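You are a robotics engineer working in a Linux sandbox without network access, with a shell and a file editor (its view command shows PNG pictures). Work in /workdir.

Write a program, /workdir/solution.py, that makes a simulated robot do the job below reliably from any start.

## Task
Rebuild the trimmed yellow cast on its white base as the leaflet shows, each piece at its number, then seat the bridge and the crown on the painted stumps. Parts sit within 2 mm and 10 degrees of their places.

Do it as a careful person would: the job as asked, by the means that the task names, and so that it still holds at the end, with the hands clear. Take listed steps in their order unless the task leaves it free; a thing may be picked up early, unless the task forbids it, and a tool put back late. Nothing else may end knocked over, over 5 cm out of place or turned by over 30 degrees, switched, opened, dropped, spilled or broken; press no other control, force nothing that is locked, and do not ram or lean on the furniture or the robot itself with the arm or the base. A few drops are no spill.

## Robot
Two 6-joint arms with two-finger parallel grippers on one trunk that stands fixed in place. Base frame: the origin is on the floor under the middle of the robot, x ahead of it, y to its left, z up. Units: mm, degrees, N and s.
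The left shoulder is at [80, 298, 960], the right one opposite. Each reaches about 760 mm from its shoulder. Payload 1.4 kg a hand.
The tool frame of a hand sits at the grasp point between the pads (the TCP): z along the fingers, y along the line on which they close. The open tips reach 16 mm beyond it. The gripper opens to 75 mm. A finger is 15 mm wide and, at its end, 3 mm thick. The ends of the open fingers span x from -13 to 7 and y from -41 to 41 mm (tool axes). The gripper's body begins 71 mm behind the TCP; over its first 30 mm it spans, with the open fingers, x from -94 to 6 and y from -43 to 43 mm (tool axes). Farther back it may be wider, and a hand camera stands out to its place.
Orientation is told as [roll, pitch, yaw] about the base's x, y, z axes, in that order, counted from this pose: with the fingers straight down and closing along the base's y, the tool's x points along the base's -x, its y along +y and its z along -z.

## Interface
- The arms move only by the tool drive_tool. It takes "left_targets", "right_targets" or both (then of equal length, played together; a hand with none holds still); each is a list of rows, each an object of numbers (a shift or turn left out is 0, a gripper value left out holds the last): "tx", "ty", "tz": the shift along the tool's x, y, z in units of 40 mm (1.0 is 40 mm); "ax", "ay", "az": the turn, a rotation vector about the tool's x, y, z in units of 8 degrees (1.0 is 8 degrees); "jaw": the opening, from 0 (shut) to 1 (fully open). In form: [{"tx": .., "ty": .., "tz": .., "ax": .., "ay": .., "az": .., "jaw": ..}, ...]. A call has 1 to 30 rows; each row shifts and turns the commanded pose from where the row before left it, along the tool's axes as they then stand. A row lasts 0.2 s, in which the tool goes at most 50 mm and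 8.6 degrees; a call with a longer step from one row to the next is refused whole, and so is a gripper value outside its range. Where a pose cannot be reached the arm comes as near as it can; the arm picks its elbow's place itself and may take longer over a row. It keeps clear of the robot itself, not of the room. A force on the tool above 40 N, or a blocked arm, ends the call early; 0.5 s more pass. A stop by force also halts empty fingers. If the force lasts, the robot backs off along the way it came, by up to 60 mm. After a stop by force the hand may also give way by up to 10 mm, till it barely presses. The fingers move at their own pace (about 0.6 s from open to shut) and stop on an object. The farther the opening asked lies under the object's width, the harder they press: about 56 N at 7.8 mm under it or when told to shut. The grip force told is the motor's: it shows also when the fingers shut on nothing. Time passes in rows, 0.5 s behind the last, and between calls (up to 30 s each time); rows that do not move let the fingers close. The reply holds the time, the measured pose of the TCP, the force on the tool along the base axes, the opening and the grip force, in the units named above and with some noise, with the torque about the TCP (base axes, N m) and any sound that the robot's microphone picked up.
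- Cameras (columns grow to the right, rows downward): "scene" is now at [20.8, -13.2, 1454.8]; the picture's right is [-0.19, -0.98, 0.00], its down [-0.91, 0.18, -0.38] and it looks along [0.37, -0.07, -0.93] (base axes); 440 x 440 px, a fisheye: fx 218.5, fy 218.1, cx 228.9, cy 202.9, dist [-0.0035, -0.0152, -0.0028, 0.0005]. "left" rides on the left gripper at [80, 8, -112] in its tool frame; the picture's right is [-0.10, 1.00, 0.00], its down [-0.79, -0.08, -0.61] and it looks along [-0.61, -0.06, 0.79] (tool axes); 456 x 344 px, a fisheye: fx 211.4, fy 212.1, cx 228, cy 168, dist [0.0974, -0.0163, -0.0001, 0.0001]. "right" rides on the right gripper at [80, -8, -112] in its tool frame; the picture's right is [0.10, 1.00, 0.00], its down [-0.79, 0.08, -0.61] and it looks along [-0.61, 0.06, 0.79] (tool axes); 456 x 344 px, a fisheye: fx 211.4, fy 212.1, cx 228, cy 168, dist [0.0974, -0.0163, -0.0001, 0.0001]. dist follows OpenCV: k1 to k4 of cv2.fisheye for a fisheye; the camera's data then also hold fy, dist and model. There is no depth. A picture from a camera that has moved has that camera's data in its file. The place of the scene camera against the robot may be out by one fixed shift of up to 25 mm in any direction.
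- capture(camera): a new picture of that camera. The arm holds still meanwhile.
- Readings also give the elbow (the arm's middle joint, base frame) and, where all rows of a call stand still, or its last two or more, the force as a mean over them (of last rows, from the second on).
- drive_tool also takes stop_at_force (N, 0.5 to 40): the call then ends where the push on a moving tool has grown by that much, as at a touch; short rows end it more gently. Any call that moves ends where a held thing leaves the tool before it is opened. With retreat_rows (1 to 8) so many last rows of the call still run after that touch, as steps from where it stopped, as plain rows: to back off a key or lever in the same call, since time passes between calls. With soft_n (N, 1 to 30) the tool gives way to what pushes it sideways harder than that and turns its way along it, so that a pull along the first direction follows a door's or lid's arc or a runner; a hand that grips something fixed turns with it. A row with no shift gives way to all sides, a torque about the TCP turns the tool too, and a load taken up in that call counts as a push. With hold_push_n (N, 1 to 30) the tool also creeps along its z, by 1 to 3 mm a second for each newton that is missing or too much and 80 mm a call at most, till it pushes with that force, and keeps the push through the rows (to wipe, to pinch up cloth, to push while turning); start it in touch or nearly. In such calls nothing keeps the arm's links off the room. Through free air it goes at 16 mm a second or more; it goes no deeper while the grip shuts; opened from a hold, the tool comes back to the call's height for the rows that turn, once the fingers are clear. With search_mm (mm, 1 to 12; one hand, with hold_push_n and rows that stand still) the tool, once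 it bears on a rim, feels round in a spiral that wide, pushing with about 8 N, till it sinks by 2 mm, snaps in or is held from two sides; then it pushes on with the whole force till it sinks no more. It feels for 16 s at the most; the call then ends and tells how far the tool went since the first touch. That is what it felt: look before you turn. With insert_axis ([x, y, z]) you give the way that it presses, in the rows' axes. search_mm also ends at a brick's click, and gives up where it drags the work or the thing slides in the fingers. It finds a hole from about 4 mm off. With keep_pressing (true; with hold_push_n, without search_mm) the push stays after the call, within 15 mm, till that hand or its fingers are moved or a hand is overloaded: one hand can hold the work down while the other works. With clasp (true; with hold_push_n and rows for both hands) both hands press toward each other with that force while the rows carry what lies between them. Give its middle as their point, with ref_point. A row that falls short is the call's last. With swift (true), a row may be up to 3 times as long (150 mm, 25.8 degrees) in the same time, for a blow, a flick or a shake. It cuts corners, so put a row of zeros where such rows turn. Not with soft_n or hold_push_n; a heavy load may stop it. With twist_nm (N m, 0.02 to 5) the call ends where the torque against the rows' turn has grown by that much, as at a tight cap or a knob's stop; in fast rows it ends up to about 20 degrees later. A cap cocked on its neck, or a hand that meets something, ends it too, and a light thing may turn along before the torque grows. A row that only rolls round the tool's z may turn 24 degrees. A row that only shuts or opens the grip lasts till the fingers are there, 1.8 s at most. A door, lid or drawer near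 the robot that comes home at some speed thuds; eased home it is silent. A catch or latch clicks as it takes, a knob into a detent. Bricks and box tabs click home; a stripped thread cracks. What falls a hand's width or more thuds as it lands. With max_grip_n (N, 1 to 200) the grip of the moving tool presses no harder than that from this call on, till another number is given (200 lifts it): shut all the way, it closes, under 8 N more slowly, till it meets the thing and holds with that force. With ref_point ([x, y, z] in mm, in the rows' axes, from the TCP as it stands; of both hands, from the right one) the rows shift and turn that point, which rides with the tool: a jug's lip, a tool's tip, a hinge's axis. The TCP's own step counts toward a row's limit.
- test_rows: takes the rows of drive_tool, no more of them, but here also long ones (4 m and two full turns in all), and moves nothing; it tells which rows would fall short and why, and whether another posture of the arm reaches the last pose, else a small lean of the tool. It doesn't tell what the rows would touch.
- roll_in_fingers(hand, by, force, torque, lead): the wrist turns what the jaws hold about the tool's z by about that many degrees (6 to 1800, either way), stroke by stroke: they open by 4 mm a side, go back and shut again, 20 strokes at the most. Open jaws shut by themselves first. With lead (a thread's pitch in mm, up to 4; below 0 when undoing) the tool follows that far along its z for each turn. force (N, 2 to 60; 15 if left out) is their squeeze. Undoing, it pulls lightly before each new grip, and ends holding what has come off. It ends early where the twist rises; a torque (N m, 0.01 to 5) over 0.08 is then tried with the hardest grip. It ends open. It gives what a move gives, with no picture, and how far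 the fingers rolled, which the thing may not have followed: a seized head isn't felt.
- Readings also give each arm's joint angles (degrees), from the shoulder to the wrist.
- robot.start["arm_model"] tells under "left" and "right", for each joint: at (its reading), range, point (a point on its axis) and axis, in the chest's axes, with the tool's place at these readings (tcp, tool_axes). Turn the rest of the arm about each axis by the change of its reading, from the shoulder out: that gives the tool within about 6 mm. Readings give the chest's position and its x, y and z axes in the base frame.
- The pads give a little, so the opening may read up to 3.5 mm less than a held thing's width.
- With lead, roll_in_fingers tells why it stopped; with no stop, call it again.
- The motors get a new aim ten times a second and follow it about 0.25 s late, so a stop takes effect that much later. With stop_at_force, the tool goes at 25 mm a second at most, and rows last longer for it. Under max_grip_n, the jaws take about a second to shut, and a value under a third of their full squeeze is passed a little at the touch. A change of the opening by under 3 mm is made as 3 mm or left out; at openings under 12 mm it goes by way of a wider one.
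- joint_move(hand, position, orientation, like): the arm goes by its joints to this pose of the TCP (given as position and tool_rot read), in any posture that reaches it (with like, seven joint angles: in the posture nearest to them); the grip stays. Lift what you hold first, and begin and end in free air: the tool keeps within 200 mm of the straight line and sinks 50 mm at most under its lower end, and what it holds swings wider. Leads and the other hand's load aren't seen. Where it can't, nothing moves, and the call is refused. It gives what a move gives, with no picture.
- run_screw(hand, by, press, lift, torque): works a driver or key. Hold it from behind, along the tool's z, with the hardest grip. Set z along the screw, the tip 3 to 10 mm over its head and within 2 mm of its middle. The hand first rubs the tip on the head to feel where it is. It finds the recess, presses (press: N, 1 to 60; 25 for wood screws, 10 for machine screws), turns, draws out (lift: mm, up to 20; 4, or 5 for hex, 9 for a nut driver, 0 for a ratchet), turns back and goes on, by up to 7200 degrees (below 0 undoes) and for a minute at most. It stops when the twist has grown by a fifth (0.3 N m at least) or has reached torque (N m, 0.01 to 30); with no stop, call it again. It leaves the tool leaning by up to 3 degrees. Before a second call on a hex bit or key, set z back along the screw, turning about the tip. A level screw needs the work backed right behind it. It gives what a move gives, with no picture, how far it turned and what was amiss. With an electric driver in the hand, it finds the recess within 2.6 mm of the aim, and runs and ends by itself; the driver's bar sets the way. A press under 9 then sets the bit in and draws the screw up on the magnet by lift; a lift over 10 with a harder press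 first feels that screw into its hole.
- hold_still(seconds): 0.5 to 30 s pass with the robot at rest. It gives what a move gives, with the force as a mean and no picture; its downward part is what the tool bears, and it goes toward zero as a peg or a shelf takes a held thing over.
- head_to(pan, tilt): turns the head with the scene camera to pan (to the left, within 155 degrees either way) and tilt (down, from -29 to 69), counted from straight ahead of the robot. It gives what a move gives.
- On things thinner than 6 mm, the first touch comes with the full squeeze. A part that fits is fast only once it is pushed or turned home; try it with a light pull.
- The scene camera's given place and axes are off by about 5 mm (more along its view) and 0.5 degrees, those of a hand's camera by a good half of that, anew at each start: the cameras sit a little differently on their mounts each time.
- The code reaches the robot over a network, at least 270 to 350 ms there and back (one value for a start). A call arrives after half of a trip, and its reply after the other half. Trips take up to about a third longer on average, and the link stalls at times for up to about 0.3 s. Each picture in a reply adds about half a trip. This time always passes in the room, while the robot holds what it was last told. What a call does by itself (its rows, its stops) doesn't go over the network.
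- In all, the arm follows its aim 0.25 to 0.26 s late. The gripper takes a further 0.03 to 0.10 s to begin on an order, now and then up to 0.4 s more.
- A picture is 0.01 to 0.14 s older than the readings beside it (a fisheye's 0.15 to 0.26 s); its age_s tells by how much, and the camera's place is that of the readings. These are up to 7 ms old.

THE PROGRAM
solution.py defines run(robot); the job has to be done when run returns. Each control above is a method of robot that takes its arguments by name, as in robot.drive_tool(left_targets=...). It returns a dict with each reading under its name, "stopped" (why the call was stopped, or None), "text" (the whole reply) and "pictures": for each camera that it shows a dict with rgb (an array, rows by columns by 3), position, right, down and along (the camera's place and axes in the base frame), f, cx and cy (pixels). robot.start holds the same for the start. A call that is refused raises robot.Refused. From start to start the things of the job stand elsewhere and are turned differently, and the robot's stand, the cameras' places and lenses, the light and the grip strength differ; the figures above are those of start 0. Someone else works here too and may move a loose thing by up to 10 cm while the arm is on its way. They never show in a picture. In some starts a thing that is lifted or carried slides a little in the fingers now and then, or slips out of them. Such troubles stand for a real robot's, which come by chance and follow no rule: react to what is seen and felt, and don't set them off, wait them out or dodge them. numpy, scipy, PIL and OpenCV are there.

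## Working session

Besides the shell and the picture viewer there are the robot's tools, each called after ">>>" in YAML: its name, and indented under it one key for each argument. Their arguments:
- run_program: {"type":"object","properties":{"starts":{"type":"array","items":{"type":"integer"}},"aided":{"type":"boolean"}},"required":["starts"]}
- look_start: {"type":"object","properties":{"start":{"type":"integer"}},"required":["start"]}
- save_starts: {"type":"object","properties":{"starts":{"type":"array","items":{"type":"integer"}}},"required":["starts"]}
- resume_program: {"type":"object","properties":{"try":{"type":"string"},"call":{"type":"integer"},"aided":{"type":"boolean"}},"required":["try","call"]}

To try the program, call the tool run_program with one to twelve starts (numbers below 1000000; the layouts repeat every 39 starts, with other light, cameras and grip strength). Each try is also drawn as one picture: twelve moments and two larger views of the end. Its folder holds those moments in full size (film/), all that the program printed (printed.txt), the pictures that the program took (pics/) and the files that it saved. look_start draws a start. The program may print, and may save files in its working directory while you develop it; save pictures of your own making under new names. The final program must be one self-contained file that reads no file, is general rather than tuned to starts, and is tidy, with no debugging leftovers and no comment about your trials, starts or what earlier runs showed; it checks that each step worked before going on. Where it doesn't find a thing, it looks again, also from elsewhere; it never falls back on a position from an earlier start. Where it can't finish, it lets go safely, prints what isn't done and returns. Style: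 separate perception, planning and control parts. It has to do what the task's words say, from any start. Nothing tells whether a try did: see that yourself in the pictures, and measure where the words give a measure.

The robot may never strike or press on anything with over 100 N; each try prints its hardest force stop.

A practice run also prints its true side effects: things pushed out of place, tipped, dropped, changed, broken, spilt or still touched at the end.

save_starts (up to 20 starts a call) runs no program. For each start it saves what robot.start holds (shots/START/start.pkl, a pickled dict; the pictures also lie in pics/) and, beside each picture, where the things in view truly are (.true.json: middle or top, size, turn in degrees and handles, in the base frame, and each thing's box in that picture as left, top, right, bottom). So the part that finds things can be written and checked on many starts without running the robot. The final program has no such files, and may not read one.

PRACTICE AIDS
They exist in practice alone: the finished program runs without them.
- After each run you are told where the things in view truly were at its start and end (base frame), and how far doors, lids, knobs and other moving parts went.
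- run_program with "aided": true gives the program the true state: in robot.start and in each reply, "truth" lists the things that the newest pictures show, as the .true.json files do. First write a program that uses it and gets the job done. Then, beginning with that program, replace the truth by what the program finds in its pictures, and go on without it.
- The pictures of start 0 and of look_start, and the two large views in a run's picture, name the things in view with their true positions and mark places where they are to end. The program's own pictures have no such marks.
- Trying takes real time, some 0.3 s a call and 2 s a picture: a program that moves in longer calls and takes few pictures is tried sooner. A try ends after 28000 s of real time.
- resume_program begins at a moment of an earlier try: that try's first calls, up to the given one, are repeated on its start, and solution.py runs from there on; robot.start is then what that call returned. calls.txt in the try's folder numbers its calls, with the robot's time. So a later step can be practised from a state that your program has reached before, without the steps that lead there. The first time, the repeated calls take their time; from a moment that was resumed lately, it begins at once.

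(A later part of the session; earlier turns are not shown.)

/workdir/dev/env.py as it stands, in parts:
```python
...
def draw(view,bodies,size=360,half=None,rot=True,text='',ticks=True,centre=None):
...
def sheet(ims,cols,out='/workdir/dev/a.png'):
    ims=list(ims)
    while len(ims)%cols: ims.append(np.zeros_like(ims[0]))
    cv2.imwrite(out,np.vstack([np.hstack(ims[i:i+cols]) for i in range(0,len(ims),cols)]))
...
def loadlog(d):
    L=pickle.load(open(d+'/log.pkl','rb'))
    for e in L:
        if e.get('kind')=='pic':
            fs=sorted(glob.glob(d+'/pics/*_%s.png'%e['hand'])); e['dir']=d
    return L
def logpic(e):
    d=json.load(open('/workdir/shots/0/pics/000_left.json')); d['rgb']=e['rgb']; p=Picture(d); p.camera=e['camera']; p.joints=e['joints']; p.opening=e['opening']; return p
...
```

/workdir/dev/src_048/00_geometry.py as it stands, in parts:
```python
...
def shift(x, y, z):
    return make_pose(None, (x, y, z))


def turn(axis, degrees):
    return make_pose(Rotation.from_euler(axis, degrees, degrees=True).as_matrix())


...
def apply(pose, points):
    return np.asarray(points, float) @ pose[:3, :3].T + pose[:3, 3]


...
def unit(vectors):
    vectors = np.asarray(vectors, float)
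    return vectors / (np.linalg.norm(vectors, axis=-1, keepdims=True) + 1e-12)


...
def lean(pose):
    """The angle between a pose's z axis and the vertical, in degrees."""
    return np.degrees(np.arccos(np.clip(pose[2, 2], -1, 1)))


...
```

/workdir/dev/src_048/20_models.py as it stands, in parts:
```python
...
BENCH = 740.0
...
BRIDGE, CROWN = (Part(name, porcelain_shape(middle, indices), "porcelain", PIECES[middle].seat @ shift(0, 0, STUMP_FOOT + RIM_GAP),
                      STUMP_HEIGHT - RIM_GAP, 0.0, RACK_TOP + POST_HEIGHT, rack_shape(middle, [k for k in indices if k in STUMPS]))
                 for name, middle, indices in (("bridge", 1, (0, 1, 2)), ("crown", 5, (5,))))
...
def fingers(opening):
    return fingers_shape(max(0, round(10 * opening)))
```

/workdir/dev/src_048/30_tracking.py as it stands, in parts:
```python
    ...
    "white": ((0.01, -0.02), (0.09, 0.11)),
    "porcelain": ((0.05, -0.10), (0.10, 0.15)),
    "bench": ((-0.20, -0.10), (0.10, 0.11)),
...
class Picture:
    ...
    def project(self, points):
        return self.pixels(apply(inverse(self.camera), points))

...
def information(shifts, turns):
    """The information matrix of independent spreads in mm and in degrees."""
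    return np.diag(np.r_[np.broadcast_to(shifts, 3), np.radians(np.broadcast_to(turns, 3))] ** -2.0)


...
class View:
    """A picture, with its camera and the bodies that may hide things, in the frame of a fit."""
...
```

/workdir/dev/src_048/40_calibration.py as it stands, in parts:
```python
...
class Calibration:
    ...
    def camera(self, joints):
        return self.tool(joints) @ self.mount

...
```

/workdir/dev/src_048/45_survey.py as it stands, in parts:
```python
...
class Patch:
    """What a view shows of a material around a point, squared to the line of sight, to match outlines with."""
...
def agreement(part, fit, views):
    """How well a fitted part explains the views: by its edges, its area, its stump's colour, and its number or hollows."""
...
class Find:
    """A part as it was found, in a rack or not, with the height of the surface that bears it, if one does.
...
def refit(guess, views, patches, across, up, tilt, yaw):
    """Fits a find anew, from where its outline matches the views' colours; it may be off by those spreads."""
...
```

View /workdir/dev/a.png

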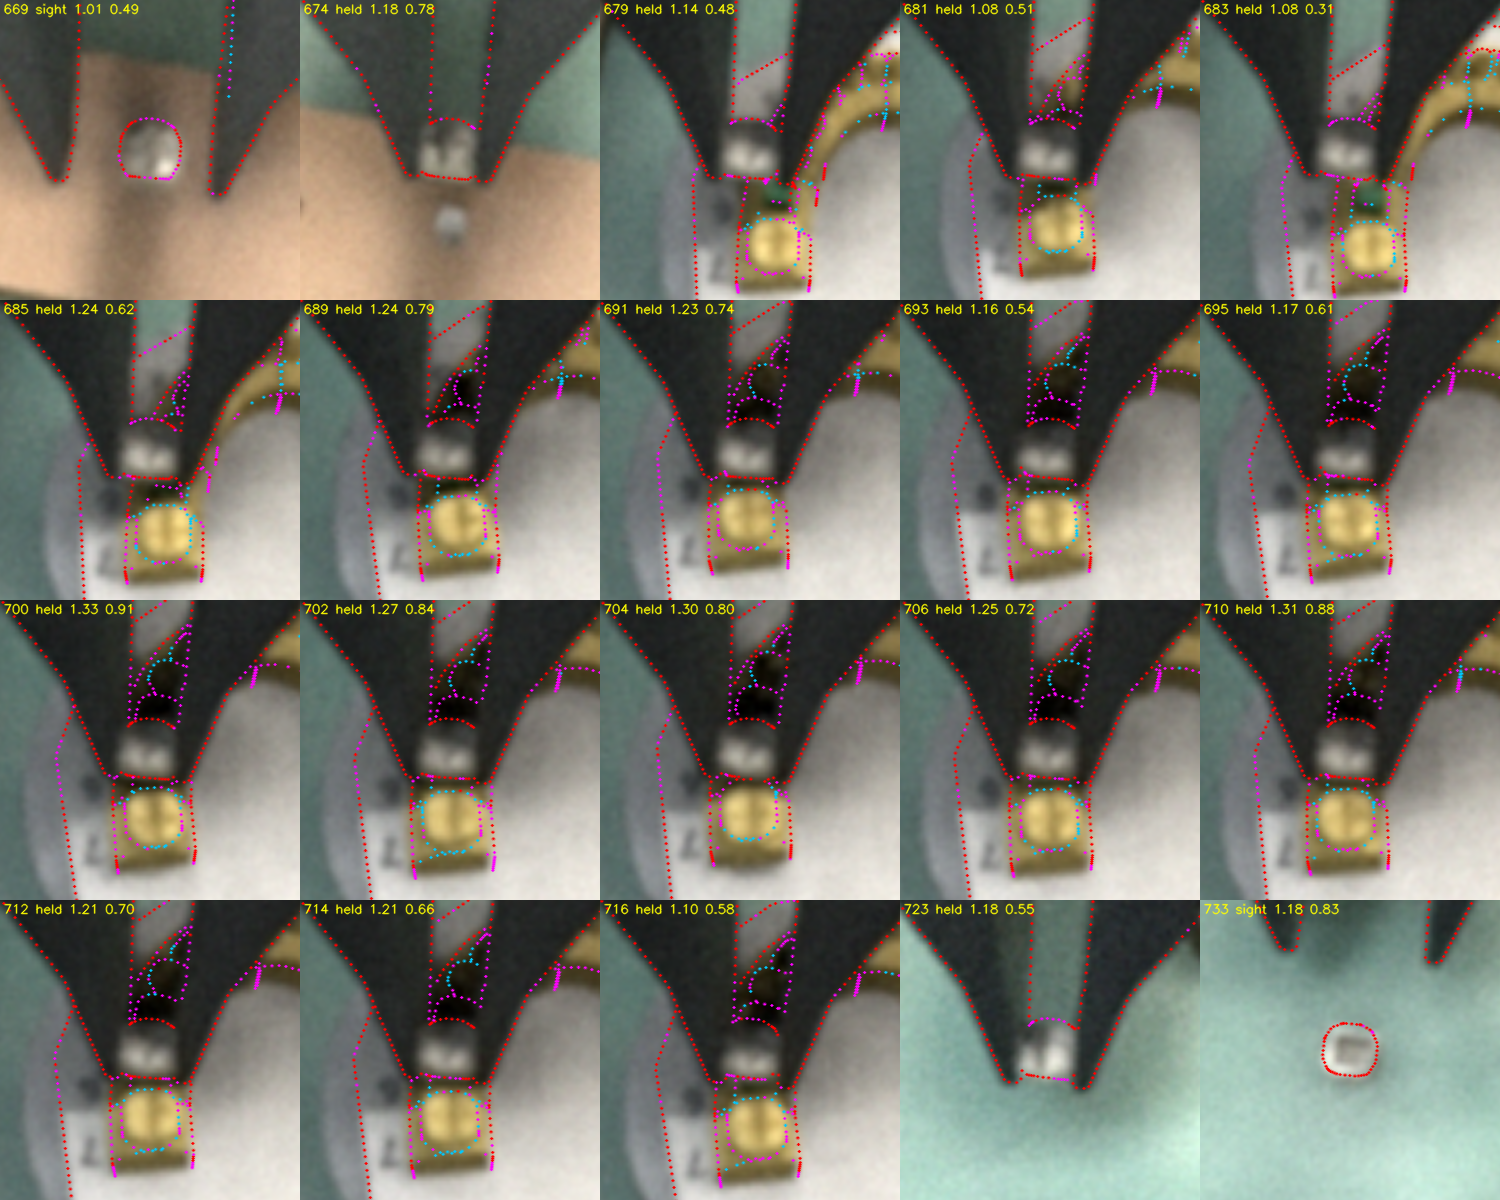

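```bash
cd /workdir && cat > dev/t_off.py <<'E'
import glob,re,numpy as np
res=[];allo=[];none=0;tot=0;nn={}
for f in sorted(glob.glob('runs/04[138]_start*/say.txt')):
    h={'left':[],'right':[]}
    for l in open(f):
        m=re.search(r'pick (.*?) (left|right) +R? *tilt (-?\d+) off (\S+)',l)
        if m:
            tot+=1
            if m[4]=='None': none+=1; nn[m[1]]=nn.get(m[1],0)+1; continue
            o=float(m[4]); allo.append(o)
            if len(h[m[2]])>=2: res.append((o-np.median(h[m[2]]+[1.9]),o-1.9,m[1] in('crown','bridge')))
            h[m[2]].append(o)
res=np.array(res); print(tot,none,nn,np.mean(allo),np.std(allo),res[:,:2].std(0),res[res[:,2]>0,:2].mean(0),res[res[:,2]>0,:2].std(0))
E
python dev/t_off.py; cat src/35_finding.py | sed -n 1,5p >/dev/null; sed -n '/^class Find/,$p' src/45_survey.py | head -230
```

```text
474 34 {'red die': 8, 'long front piece': 2, 'crown': 8, 'green die': 4, 'gap piece': 5, 'blue die': 4, 'molar piece': 2, 'short front piece': 1} 1.5325 1.5073646856200877 [1.36429916 1.48946063] [ 0.32288136 -0.08220339] [1.45941775 1.5949407 ]
class Find:
    """A part as it was found, in a rack or not, with the height of the surface that bears it, if one does.

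    It is sure if it agreed well with the views in which it was first found.
    """
    part: Part
    pose: np.ndarray
    racked: bool = False
    floor: float = BENCH
    score: float = 0.0
    sure: bool = True

    @property
    def middle(self):
        return apply(self.pose, self.part.middle)

    def lumps(self):
        """The convex lumps of it that can show."""
        return [apply(self.pose, points) for points in self.part.shape.parts if not self.racked or points[:, 2].min() > -1]

    def seen_in(self, view):
        """That view, with the rack as one more body that hides things."""
        return replace(view, others=view.others + [(self.part.rack, self.pose)] * self.racked)

    def unseen_faces(self, sides):
        """The directions from which its number or its hollow shows, unless it was seen from such a side already."""
        faces = [self.pose[:3, 1], -self.pose[:3, 1]] if self.part in PIECES else [-self.pose[:3, 2]] * int(lean(self.pose) > 45)
        return [] if any(face @ side > 0.55 for face in faces for side in sides) else faces

    def turned_like(self, pose):
        """The find, or for a loose crown, which looks alike both ways round, the one of them that is nearer to a pose."""
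        reverse = self.part is CROWN and not self.racked and pose is not None and np.sum(self.pose[:3, :2] * pose[:3, :2]) < 0
        return replace(self, pose=self.pose @ turn("z", 180 * reverse))

    def moved_to(self, pose, score=0.0):
        """The find at a fitted pose, put back on what bears it."""
        if self.racked or (self.floor is not None and lean(self.pose) < 1):
            pose = shift(*pose[:2, 3], self.pose[2, 3]) @ turn("z", heading(pose))
        elif self.floor is not None:
            rest = max(self.part.rests, key=lambda rest: rest[2, :3] @ pose[2, :3])
            if self.part in PIECES and rest[2, :3] @ pose[2, :3] > np.cos(np.radians(10)):
                pose = turned_to(pose, turn("z", heading(pose @ inverse(rest))) @ rest, self.part.middle)
            pose = shift(0, 0, self.floor - apply(pose, self.part.hull)[:, 2].min()) @ pose
        return replace(self, pose=pose, score=score)

    def on_floor(self, floor, pose, eye):
        """The find on a floor of another height, in the line of sight in which an eye saw it at a pose."""
        sight = apply(pose, self.part.middle) - eye
        middle = eye + sight * (self.middle[2] + floor - self.floor - eye[2]) / sight[2]
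        return replace(self, pose=shift(*middle - self.middle) @ self.pose, floor=floor)


def level_shift(views, point, moves, damping):
    """The level shift of a point that agrees best with those that the views show across their lines of sight."""
    sights = [unit(point - view.camera[:3, 3]) for view in views]
    rows = np.vstack([(np.eye(3) - np.outer(sight, sight))[:, :2] for sight in sights])
    return np.r_[np.linalg.solve(rows.T @ rows + damping * np.eye(2), rows.T @ np.concatenate(moves)), 0]


def refit(guess, views, patches, across, up, tilt, yaw):
    """Fits a find anew, from where its outline matches the views' colours; it may be off by those spreads."""
    moves = np.array([patch.match(guess.lumps())[1] for patch in patches])
    step = level_shift(views, guess.middle, moves, (up ** 2 + 0.5) / across ** 2)
    start = guess.moved_to(shift(*step) @ guess.pose)
    sights = unit([start.middle - view.camera[:3, 3] for view in views])
    rest = moves - step - ((moves - step) * sights).sum(1, keepdims=True) * sights
    views = [start.seen_in(view) for view in views]
    prior = information((across, across, up), (tilt, tilt, yaw))
    fit = fit_shape(guess.part.shape, start.pose, prior, views, (4, 3, 2), guess.pose, rest)
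    discord = np.mean([np.sum((pose - fit.pose)[:3, 3] ** 2) for pose in fit.poses])
    return guess.moved_to(fit.pose, agreement(guess.part, fit, views) - 0.003 * discord), fit


def identify(parts, views, point, racked, floor, yaws):
    """Which of the parts, all of one material, lies at a point and how: the likely finds, the best first."""
    patches = [Patch(view, parts[0].material, point, 13) for view in views]
    guesses = []
    for part in parts:
        for rest in [shift(0, 0, part.racked - RACK_TOP - part.foot) @ part.upright] if racked else part.rests:
            finds = [Find(part, shift(*point[:2], floor) @ turn("z", yaw) @ rest, racked, floor) for yaw in yaws]
            area = np.array([sum(patch.match(find.lumps())[0] for patch in patches) for find in finds])
            best = (area >= np.maximum(np.roll(area, 1), np.roll(area, -1))) | (len(yaws) < 8)
            guesses += [(area[k], finds[k]) for k in np.flatnonzero(best & (area > 15 * len(views)))]
    guesses.sort(key=lambda item: -item[0])
    ranks = [sum(other.part is find.part for _, other in guesses[:k]) for k, (_, find) in enumerate(guesses)]
    guesses = [guesses[k] for k in np.argsort(np.arange(len(ranks)) + 3.0 * np.array(ranks))[:8 + 2 * len(parts)]]
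    tilt, yaw = (2, 4) if parts[0] in PIECES else (8, 1)

    def fitted(guesses):
        return sorted((refit(guess, views, patches, 7, 1.0, tilt if lean(guess.pose) > 1 else 0.4, yaw if len(yaws) < 8 else 15)[0]
                       for guess in guesses), key=lambda find: -find.score)

    finds = fitted(guess for _, guess in guesses)
    if finds and finds[0].part is CROWN and finds[0].score > 0.6 and not racked:
        # The crown's outline is much the same however it lies.
        return fitted(Find(CROWN, shift(*finds[0].middle[:2], floor) @ turn("z", yaw) @ rest, False, floor)
                      for rest in CROWN.rests for yaw in range(0, 180 if abs(rest[2, 2]) > 0.9 else 360, 30))
    return finds


def lies_otherwise(find, view):
    """Whether a view is explained much better by another way of lying than the find's."""
    rivals = [] if find.racked or find.part not in PIECES else identify([find.part], [view], find.middle, False, find.floor, range(0, 360, 15))
    return any(rival.score > find.score + 0.08 and abs(rival.pose[2, :3] @ find.pose[2, :3]) < 0.7 for rival in rivals)
```

```bash
cd /workdir && sed -n '/^def hollowness/,$p' src/30_tracking.py src/35_finding.py src/45_survey.py | sed -n 1,75p | cut -c1-170; grep -n "def hollowness\|def groove_contrast\|def agreement" src/*.py; cat dev/t_cr6.py | cut -c1-220; python dev/sv.py 048_start23 733 1260 sight 20 22
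```

```text
def hollowness(view, part, pose, brightness):
    """How much darker than some brightness, and less green than a shaded wall, the hollows show that face the camera."""
    local = inverse(view.camera) @ pose
    if unit(local[:3, 3]) @ local[:3, 2] < 0.2:
        return []
    points = [apply(local, (outline + outline.mean(0)) / 2) for outline, _, _ in part.shape.marks]
    red, green, _ = view.picture.sample(view.picture.pixels(np.array(points))).mean(1).T + 4
    return list(1 - red / (brightness + 4) + 2.5 * np.clip(np.log(red / green), -0.2, 0.06))


def groove_contrast(view, pose):
    """How much more a groove shows along the top of an upright crown than across it."""
    points = apply(inverse(view.camera) @ pose, level_grid((0, 0), 3.0, 0.5, 6.0))
    shades = np.log(view.picture.sample(view.picture.pixels(points))[..., 0] + 4)
    along, across = ((line[:-8] + line[8:]) / 2 - line[4:-4] for line in (shades[2:-2].mean(0), shades[:, 2:-2].mean(1)))
    return along.max() - across.max()


def agreement(part, fit, views):
    """How well a fitted part explains the views: by its edges, its area, its stump's colour, and its number or hollows."""
    overlaps, stump, signs = [], [], []
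    for view, pose in zip(views, fit.poses):
        corners = view.picture.pixels(apply(inverse(view.camera) @ pose, part.hull))
        grid = np.moveaxis(np.mgrid[tuple(slice(int(low) - 8, int(high) + 9) for low, high in zip(corners.min(0), corners.max(0)))], 0, -1)
        _, material, index = (a.reshape(grid.shape[:2]) for a in view.meets([(part.shape, pose)] + view.others, grid.reshape(-1, 2)))
        drawn = (index >= 0) & view.picture.covers(grid)
        near = (cv2.dilate(np.uint8(drawn), disc(8)) > 0) & (drawn | ~np.isin(material, ALIKE[part.material])) & view.picture.covers(grid)
        seen = near & (view.picture.sample(grid, colour_map(view.picture, part.material)) > 0.35)
        drawn &= seen | (view.gloom(view.picture.sample(grid)) < 0.5)
        overlaps.append((drawn & seen).sum() / ((drawn | seen).sum() + 1))
        for colour in ("red", "green", "blue"):
            painted = (seen if part in PIECES else drawn) & (view.picture.sample(grid, view.picture.map_of(colour)) > 0.4)
            due = drawn & (material == colour)
            stump.append([(painted & due).sum(), (painted | due).sum()])
        if part in PIECES:
            contrasts = [(side, number_contrast(view, pose, side)) for side in (-1, 1)]
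            signs += [-side * np.clip(contrast - 0.2, -0.15, 0.15) for side, contrast in contrasts if contrast is not None]
        elif drawn.any() and not view.shaded:
            brightness = np.percentile(view.picture.sample(grid)[drawn, 0], 85)
            signs += [np.clip(2 * (value - 0.5), -0.3, 0.3) for value in hollowness(view, part, pose, brightness)]
            if part is CROWN and lean(pose) < 15:
                top = max(hollowness(view, part, pose @ shift(0, 0, 7) @ turn("x", 180), brightness) + [0.3])
                signs.append(0.1 + np.clip(groove_contrast(view, pose), -0.08, 0.08) - min(top - 0.3, 0.3))
    matched, due = np.sum(stump + [[10, 10]], 0)
    return np.mean(overlaps) + 0.5 * fit.support + 0.3 * (matched / due - 1) + np.sum(signs) / max(1, len(signs))


SURE = 0.9


@dataclass
class Find:
    """A part as it was found, in a rack or not, with the height of the surface that bears it, if one does.

    It is sure if it agreed well with the views in which it was first found.
    """
    part: Part
    pose: np.ndarray
    racked: bool = False
    floor: float = BENCH
    score: float = 0.0
    sure: bool = True

    @property
    def middle(self):
        return apply(self.pose, self.part.middle)

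    def lumps(self):
        """The convex lumps of it that can show."""
        return [apply(self.pose, points) for points in self.part.shape.parts if not self.racked or points[:, 2].min() > -1]

    def seen_in(self, view):
        """That view, with the rack as one more body that hides things."""
        return replace(view, others=view.others + [(self.part.rack, self.pose)] * self.racked)

src/45_survey.py:193:def hollowness(view, part, pose, brightness):
src/45_survey.py:203:def groove_contrast(view, pose):
src/45_survey.py:211:def agreement(part, fit, views):
exec(open("/workdir/dev/env.py").read())
C=pickle.load(open('dev/crowns.pkl','rb')); bad=0
for k in eval(sys.argv[1]):
    o=C[k]; views=[]; point=o['point']
    for rgb,cam,op,tool in o['views']:
        p=logpic(dict(rgb=rgb,camera=cam,joints=None,opening=op)); views.append(View(p,cam,[(fingers(op),tool)],information(2.5,1.0)))
    t0=time.time(); F=identify([CROWN],views,np.r_[o['truth']['centre'][:2],744.5],False,BENCH,range(0,360,12)); t=o['truth']
    best={}
    for f in F: best.setdefault(int(np.digitize(lean(f.pose),[30,102,150])),f)
    f=F[0]; sides=[unit(v.camera[:3,3]-f.middle) for v in views]
    print(k,'t%d'%t['tilt'],'f%d'%lean(f.pose),'OK ' if abs(lean(f.pose)-t['tilt'])<16 else 'BAD',[round(float(best[c].score),2) for c in sorted(best)],'face %.1f'%max(-f.pose[:3,2]@s for s in sides),'yaw %d'%((heading(f
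```

View /workdir/dev/a.png

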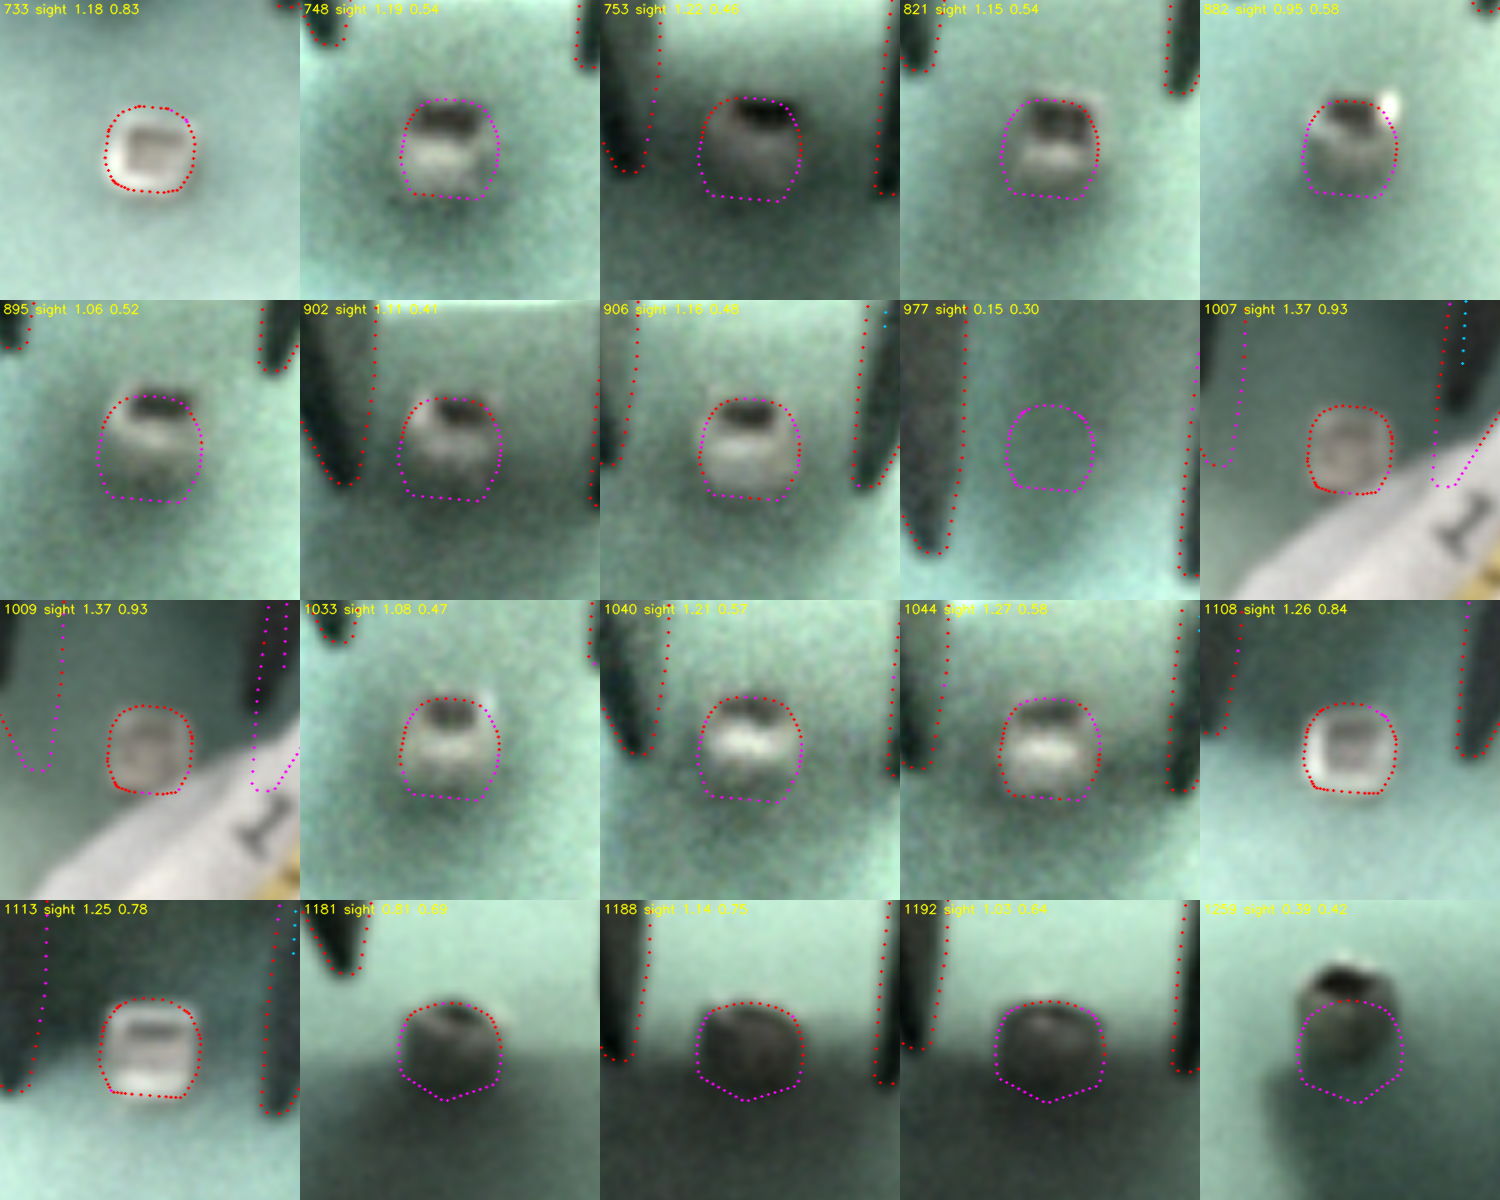

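```bash
cd /workdir && cat dev/t_ex.py | cut -c1-250; python dev/t_ex.py 048_start23 990 1420 | cut -c1-200 | head -30
```

```text
exec(open("dev/env.py").read())
run=sys.argv[1]; lo,hi=int(sys.argv[2]),int(sys.argv[3]); L=loadlog('runs/'+run); ims=[]
for e in L:
    if e['kind']=='examine' and lo<=e['call']<=hi:
        rgb,cam,op,tool=e['views'][0]
        p=logpic(dict(rgb=rgb,camera=cam,joints=None,opening=op))
        im=whole(p); uv=p.project(e['point'][None])[0]; cv2.circle(im,(int(456-uv[0]),int(344-uv[1])),22,(0,0,255),1)
        cv2.putText(im,'%d %s'%(e['call'],[(n[:4],round(float(s),2)) for n,_,s in e['finds'][:2]]),(3,13),0,.42,(0,255,255),1,cv2.LINE_AA)
        ims.append(im)
sheet(ims[:9],3)
```

View /workdir/dev/a.png

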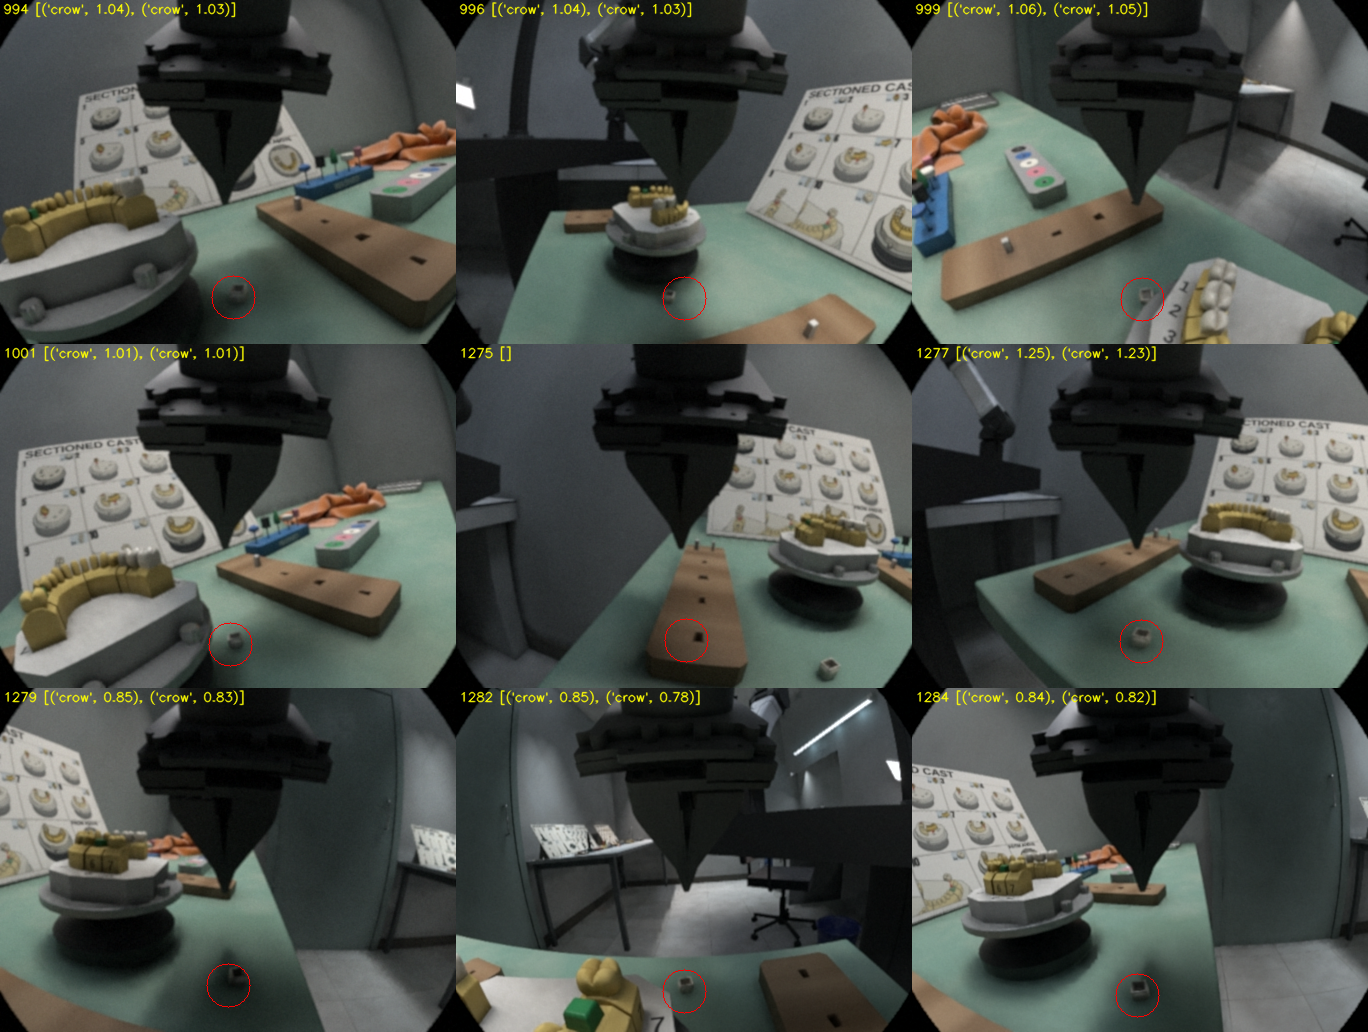

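```bash
cd /workdir && cat > dev/t_cr7.py <<'E'
exec(open("/workdir/dev/env.py").read())
L=loadlog('runs/048_start23'); ims=[]
for grp,pt in (((994,996,999,1001),(493,-167)),((1277,1279,1282,1284),(366,-159))):
    views=[]
    for e in L:
        if e['kind']=='examine' and e['call'] in grp:
            rgb,cam,op,tool=e['views'][0]; p=logpic(dict(rgb=rgb,camera=cam,joints=None,opening=op)); views.append(View(p,cam,[(fingers(op),tool)],information(2.5,1.0)))
    point=np.r_[pt,744.5]; patches=[Patch(v,'porcelain',point,13) for v in views]
    for rest in CROWN.rests:
        if abs(rest[2,2])<.9: continue
        f,fit=max((refit(Find(CROWN,shift(*pt,BENCH)@turn('z',y)@rest,False,BENCH),views,patches,7,1,8 if lean(rest)>1 else .4,15) for y in range(0,180,30)),key=lambda a:a[0].score)
        print(grp[0],round(lean(rest)),'%.2f sup %.2f'%(f.score,fit.support),[round(agreement(CROWN,types.SimpleNamespace(poses=[T],support=0),[v]),2) for v,T in zip(views,fit.poses)])
        for v,T in zip(views,fit.poses):
            v2=replace(v,others=[(CROWN.shape,T)]); ims.append(draw(v2,[(CROWN.shape,T)],180,20,text='%.2f'%unit(v.camera[:3,3]-point)[2],ticks=False,centre=v.picture.project(apply(T,CROWN.middle))))
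sheet(ims,8)
E
sed -i '1a import types' dev/t_cr7.py; python dev/t_cr7.py | cut -c1-200; grep -n "def colour_map" -A12 src/*.py | cut -c1-190; grep -n "def map_of" -A28 src/30_tracking.py | cut -c1-190
```

```text
994 0 0.86 sup 0.53 [np.float64(0.66), np.float64(0.85), np.float64(0.46), np.float64(0.75)]
994 180 0.55 sup 0.63 [np.float64(0.31), np.float64(0.44), np.float64(0.15), np.float64(0.29)]
1277 0 0.77 sup 0.50 [np.float64(1.01), np.float64(0.5), np.float64(0.54), np.float64(0.7)]
1277 180 0.69 sup 0.67 [np.float64(0.76), np.float64(0.26), np.float64(0.6), np.float64(0.51)]
src/45_survey.py:140:def colour_map(picture, material):
src/45_survey.py-141-    """How far each pixel looks like a part of that material, its painted stump included."""
src/45_survey.py-142-    if material == "porcelain":
src/45_survey.py-143-        return cv2.morphologyEx(picture.map_of(material) * paler_than_wood(picture), cv2.MORPH_OPEN, disc(1))
src/45_survey.py-144-    likest = np.max([picture.map_of(colour) for colour in ALIKE[material]], 0)
src/45_survey.py-145-    background = np.maximum(picture.map_of("bench"), picture.map_of("wood"))
src/45_survey.py-146-    return np.maximum(likest, cv2.morphologyEx(likest, cv2.MORPH_CLOSE, disc(2)) * np.clip(1.5 - 2 * background, 0, 1))
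src/45_survey.py-147-
src/45_survey.py-148-
src/45_survey.py-149-class Patch:
src/45_survey.py-150-    """What a view shows of a material around a point, squared to the line of sight, to match outlines with."""
src/45_survey.py-151-
src/45_survey.py-152-    STEP, HALF = 0.7, 36
86:    def map_of(self, material):
87-        if material not in self._maps:
88-            self._maps[material] = likeness(cv2.GaussianBlur(self.rgb, (0, 0), 0.6), material).astype(np.float32)
89-        return self._maps[material]
90-
91-
92-def nudged(pose, change):
93-    """The pose shifted, and turned about its own origin, along the axes of its parent frame."""
94-    return make_pose(from_twist(change)[:3, :3] @ pose[:3, :3], pose[:3, 3] + change[:3])
95-
96-
97-def change_between(a, b):
98-    return np.r_[b[:3, 3] - a[:3, 3], Rotation.from_matrix(b[:3, :3] @ a[:3, :3].T).as_rotvec()]
99-
100-
101-def information(shifts, turns):
102-    """The information matrix of independent spreads in mm and in degrees."""
103-    return np.diag(np.r_[np.broadcast_to(shifts, 3), np.radians(np.broadcast_to(turns, 3))] ** -2.0)
104-
105-
106-@dataclass
107-class View:
108-    """A picture, with its camera and the bodies that may hide things, in the frame of a fit."""
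109-    picture: Picture
110-    camera: np.ndarray
111-    others: list = field(default_factory=list)
112-    steadiness: np.ndarray = field(default_factory=lambda: information(1e-3, 1e-3))
113-    shaded: bool = False
114-
```

View /workdir/dev/a.png

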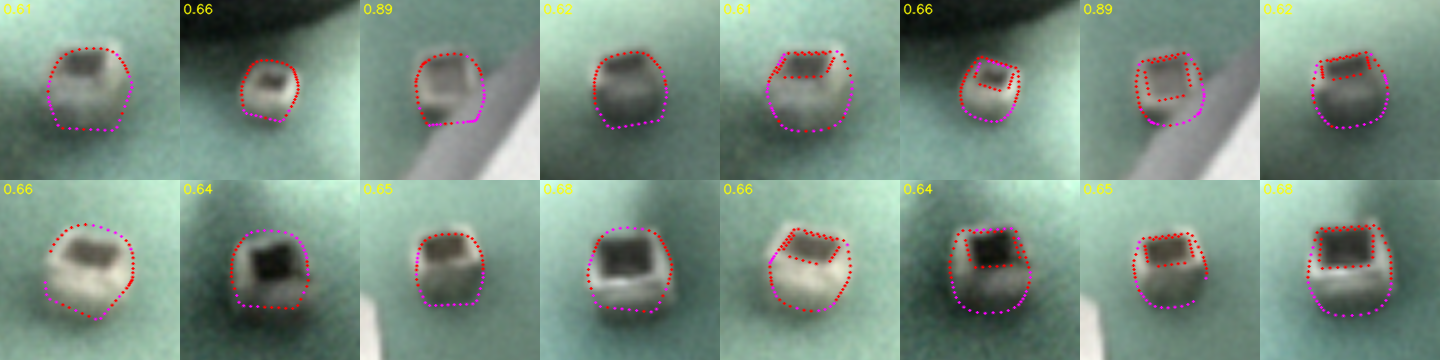

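```bash
cd /workdir && wc -l dev/src/* 2>/dev/null | tail -20; ls src 2>/dev/null; ls dev | head -100
```

```text
00_geometry.py
10_kinematics.py
20_models.py
30_tracking.py
35_finding.py
40_calibration.py
45_survey.py
47_following.py
50_room.py
55_routes.py
57_grips.py
60_arm.py
70_job.py
75_handling.py
80_run.py
a.png
arm_data.pkl
arm_fit.py
arm_fit2.py
arm_fit3.py
arm_fit4.py
b.png
base_fit.py
base_mean.npy
base_views.pkl
c.png
cal2.pkl
cal2.py
cal3.py
cam006.pkl
crop.py
crowns.pkl
ed.py
env.py
ex.py
exp_a.py
exp_b.py
exp_c.py
exp_cal.py
exp_d.py
exp_e.py
exp_f.py
exp_fr.py
exp_one.py
exp_rep.py
exp_run.py
exp_s.py
exp_t.py
fit2.py
fit3.py
fit4.py
fit5.py
fit6.py
fr_an.py
harness.py
init_views.pkl
lib0.py
mk.py
mk.sh
mkset.py
mont.py
o1.txt
o2.txt
p1.pkl
p2.pkl
p4.pkl
p5.pkl
p_crown.pkl
p_die.pkl
pm.py
reach.py
res_a.pkl
res_b.pkl
rs.py
s3.pkl
set.pkl
src_036
src_038
src_040
src_041
src_041a
src_043
src_043b
src_048
sv.py
sv2.py
t.py
t2.py
t_aim.py
t_all.py
t_basin.py
t_cal.py
t_cases.py
t_chk.py
t_chk2.py
t_cr.py
t_cr2.py
t_cr3.py
t_cr4.py
t_cr5.py
t_cr6.py
t_cr7.py
t_depth.py
t_dest.py
t_dump.py
t_ex.py
t_facets.py
t_false.py
t_g.py
t_held.py
t_hid.py
t_hv.py
t_id.py
t_map.py
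t_mem.py
```

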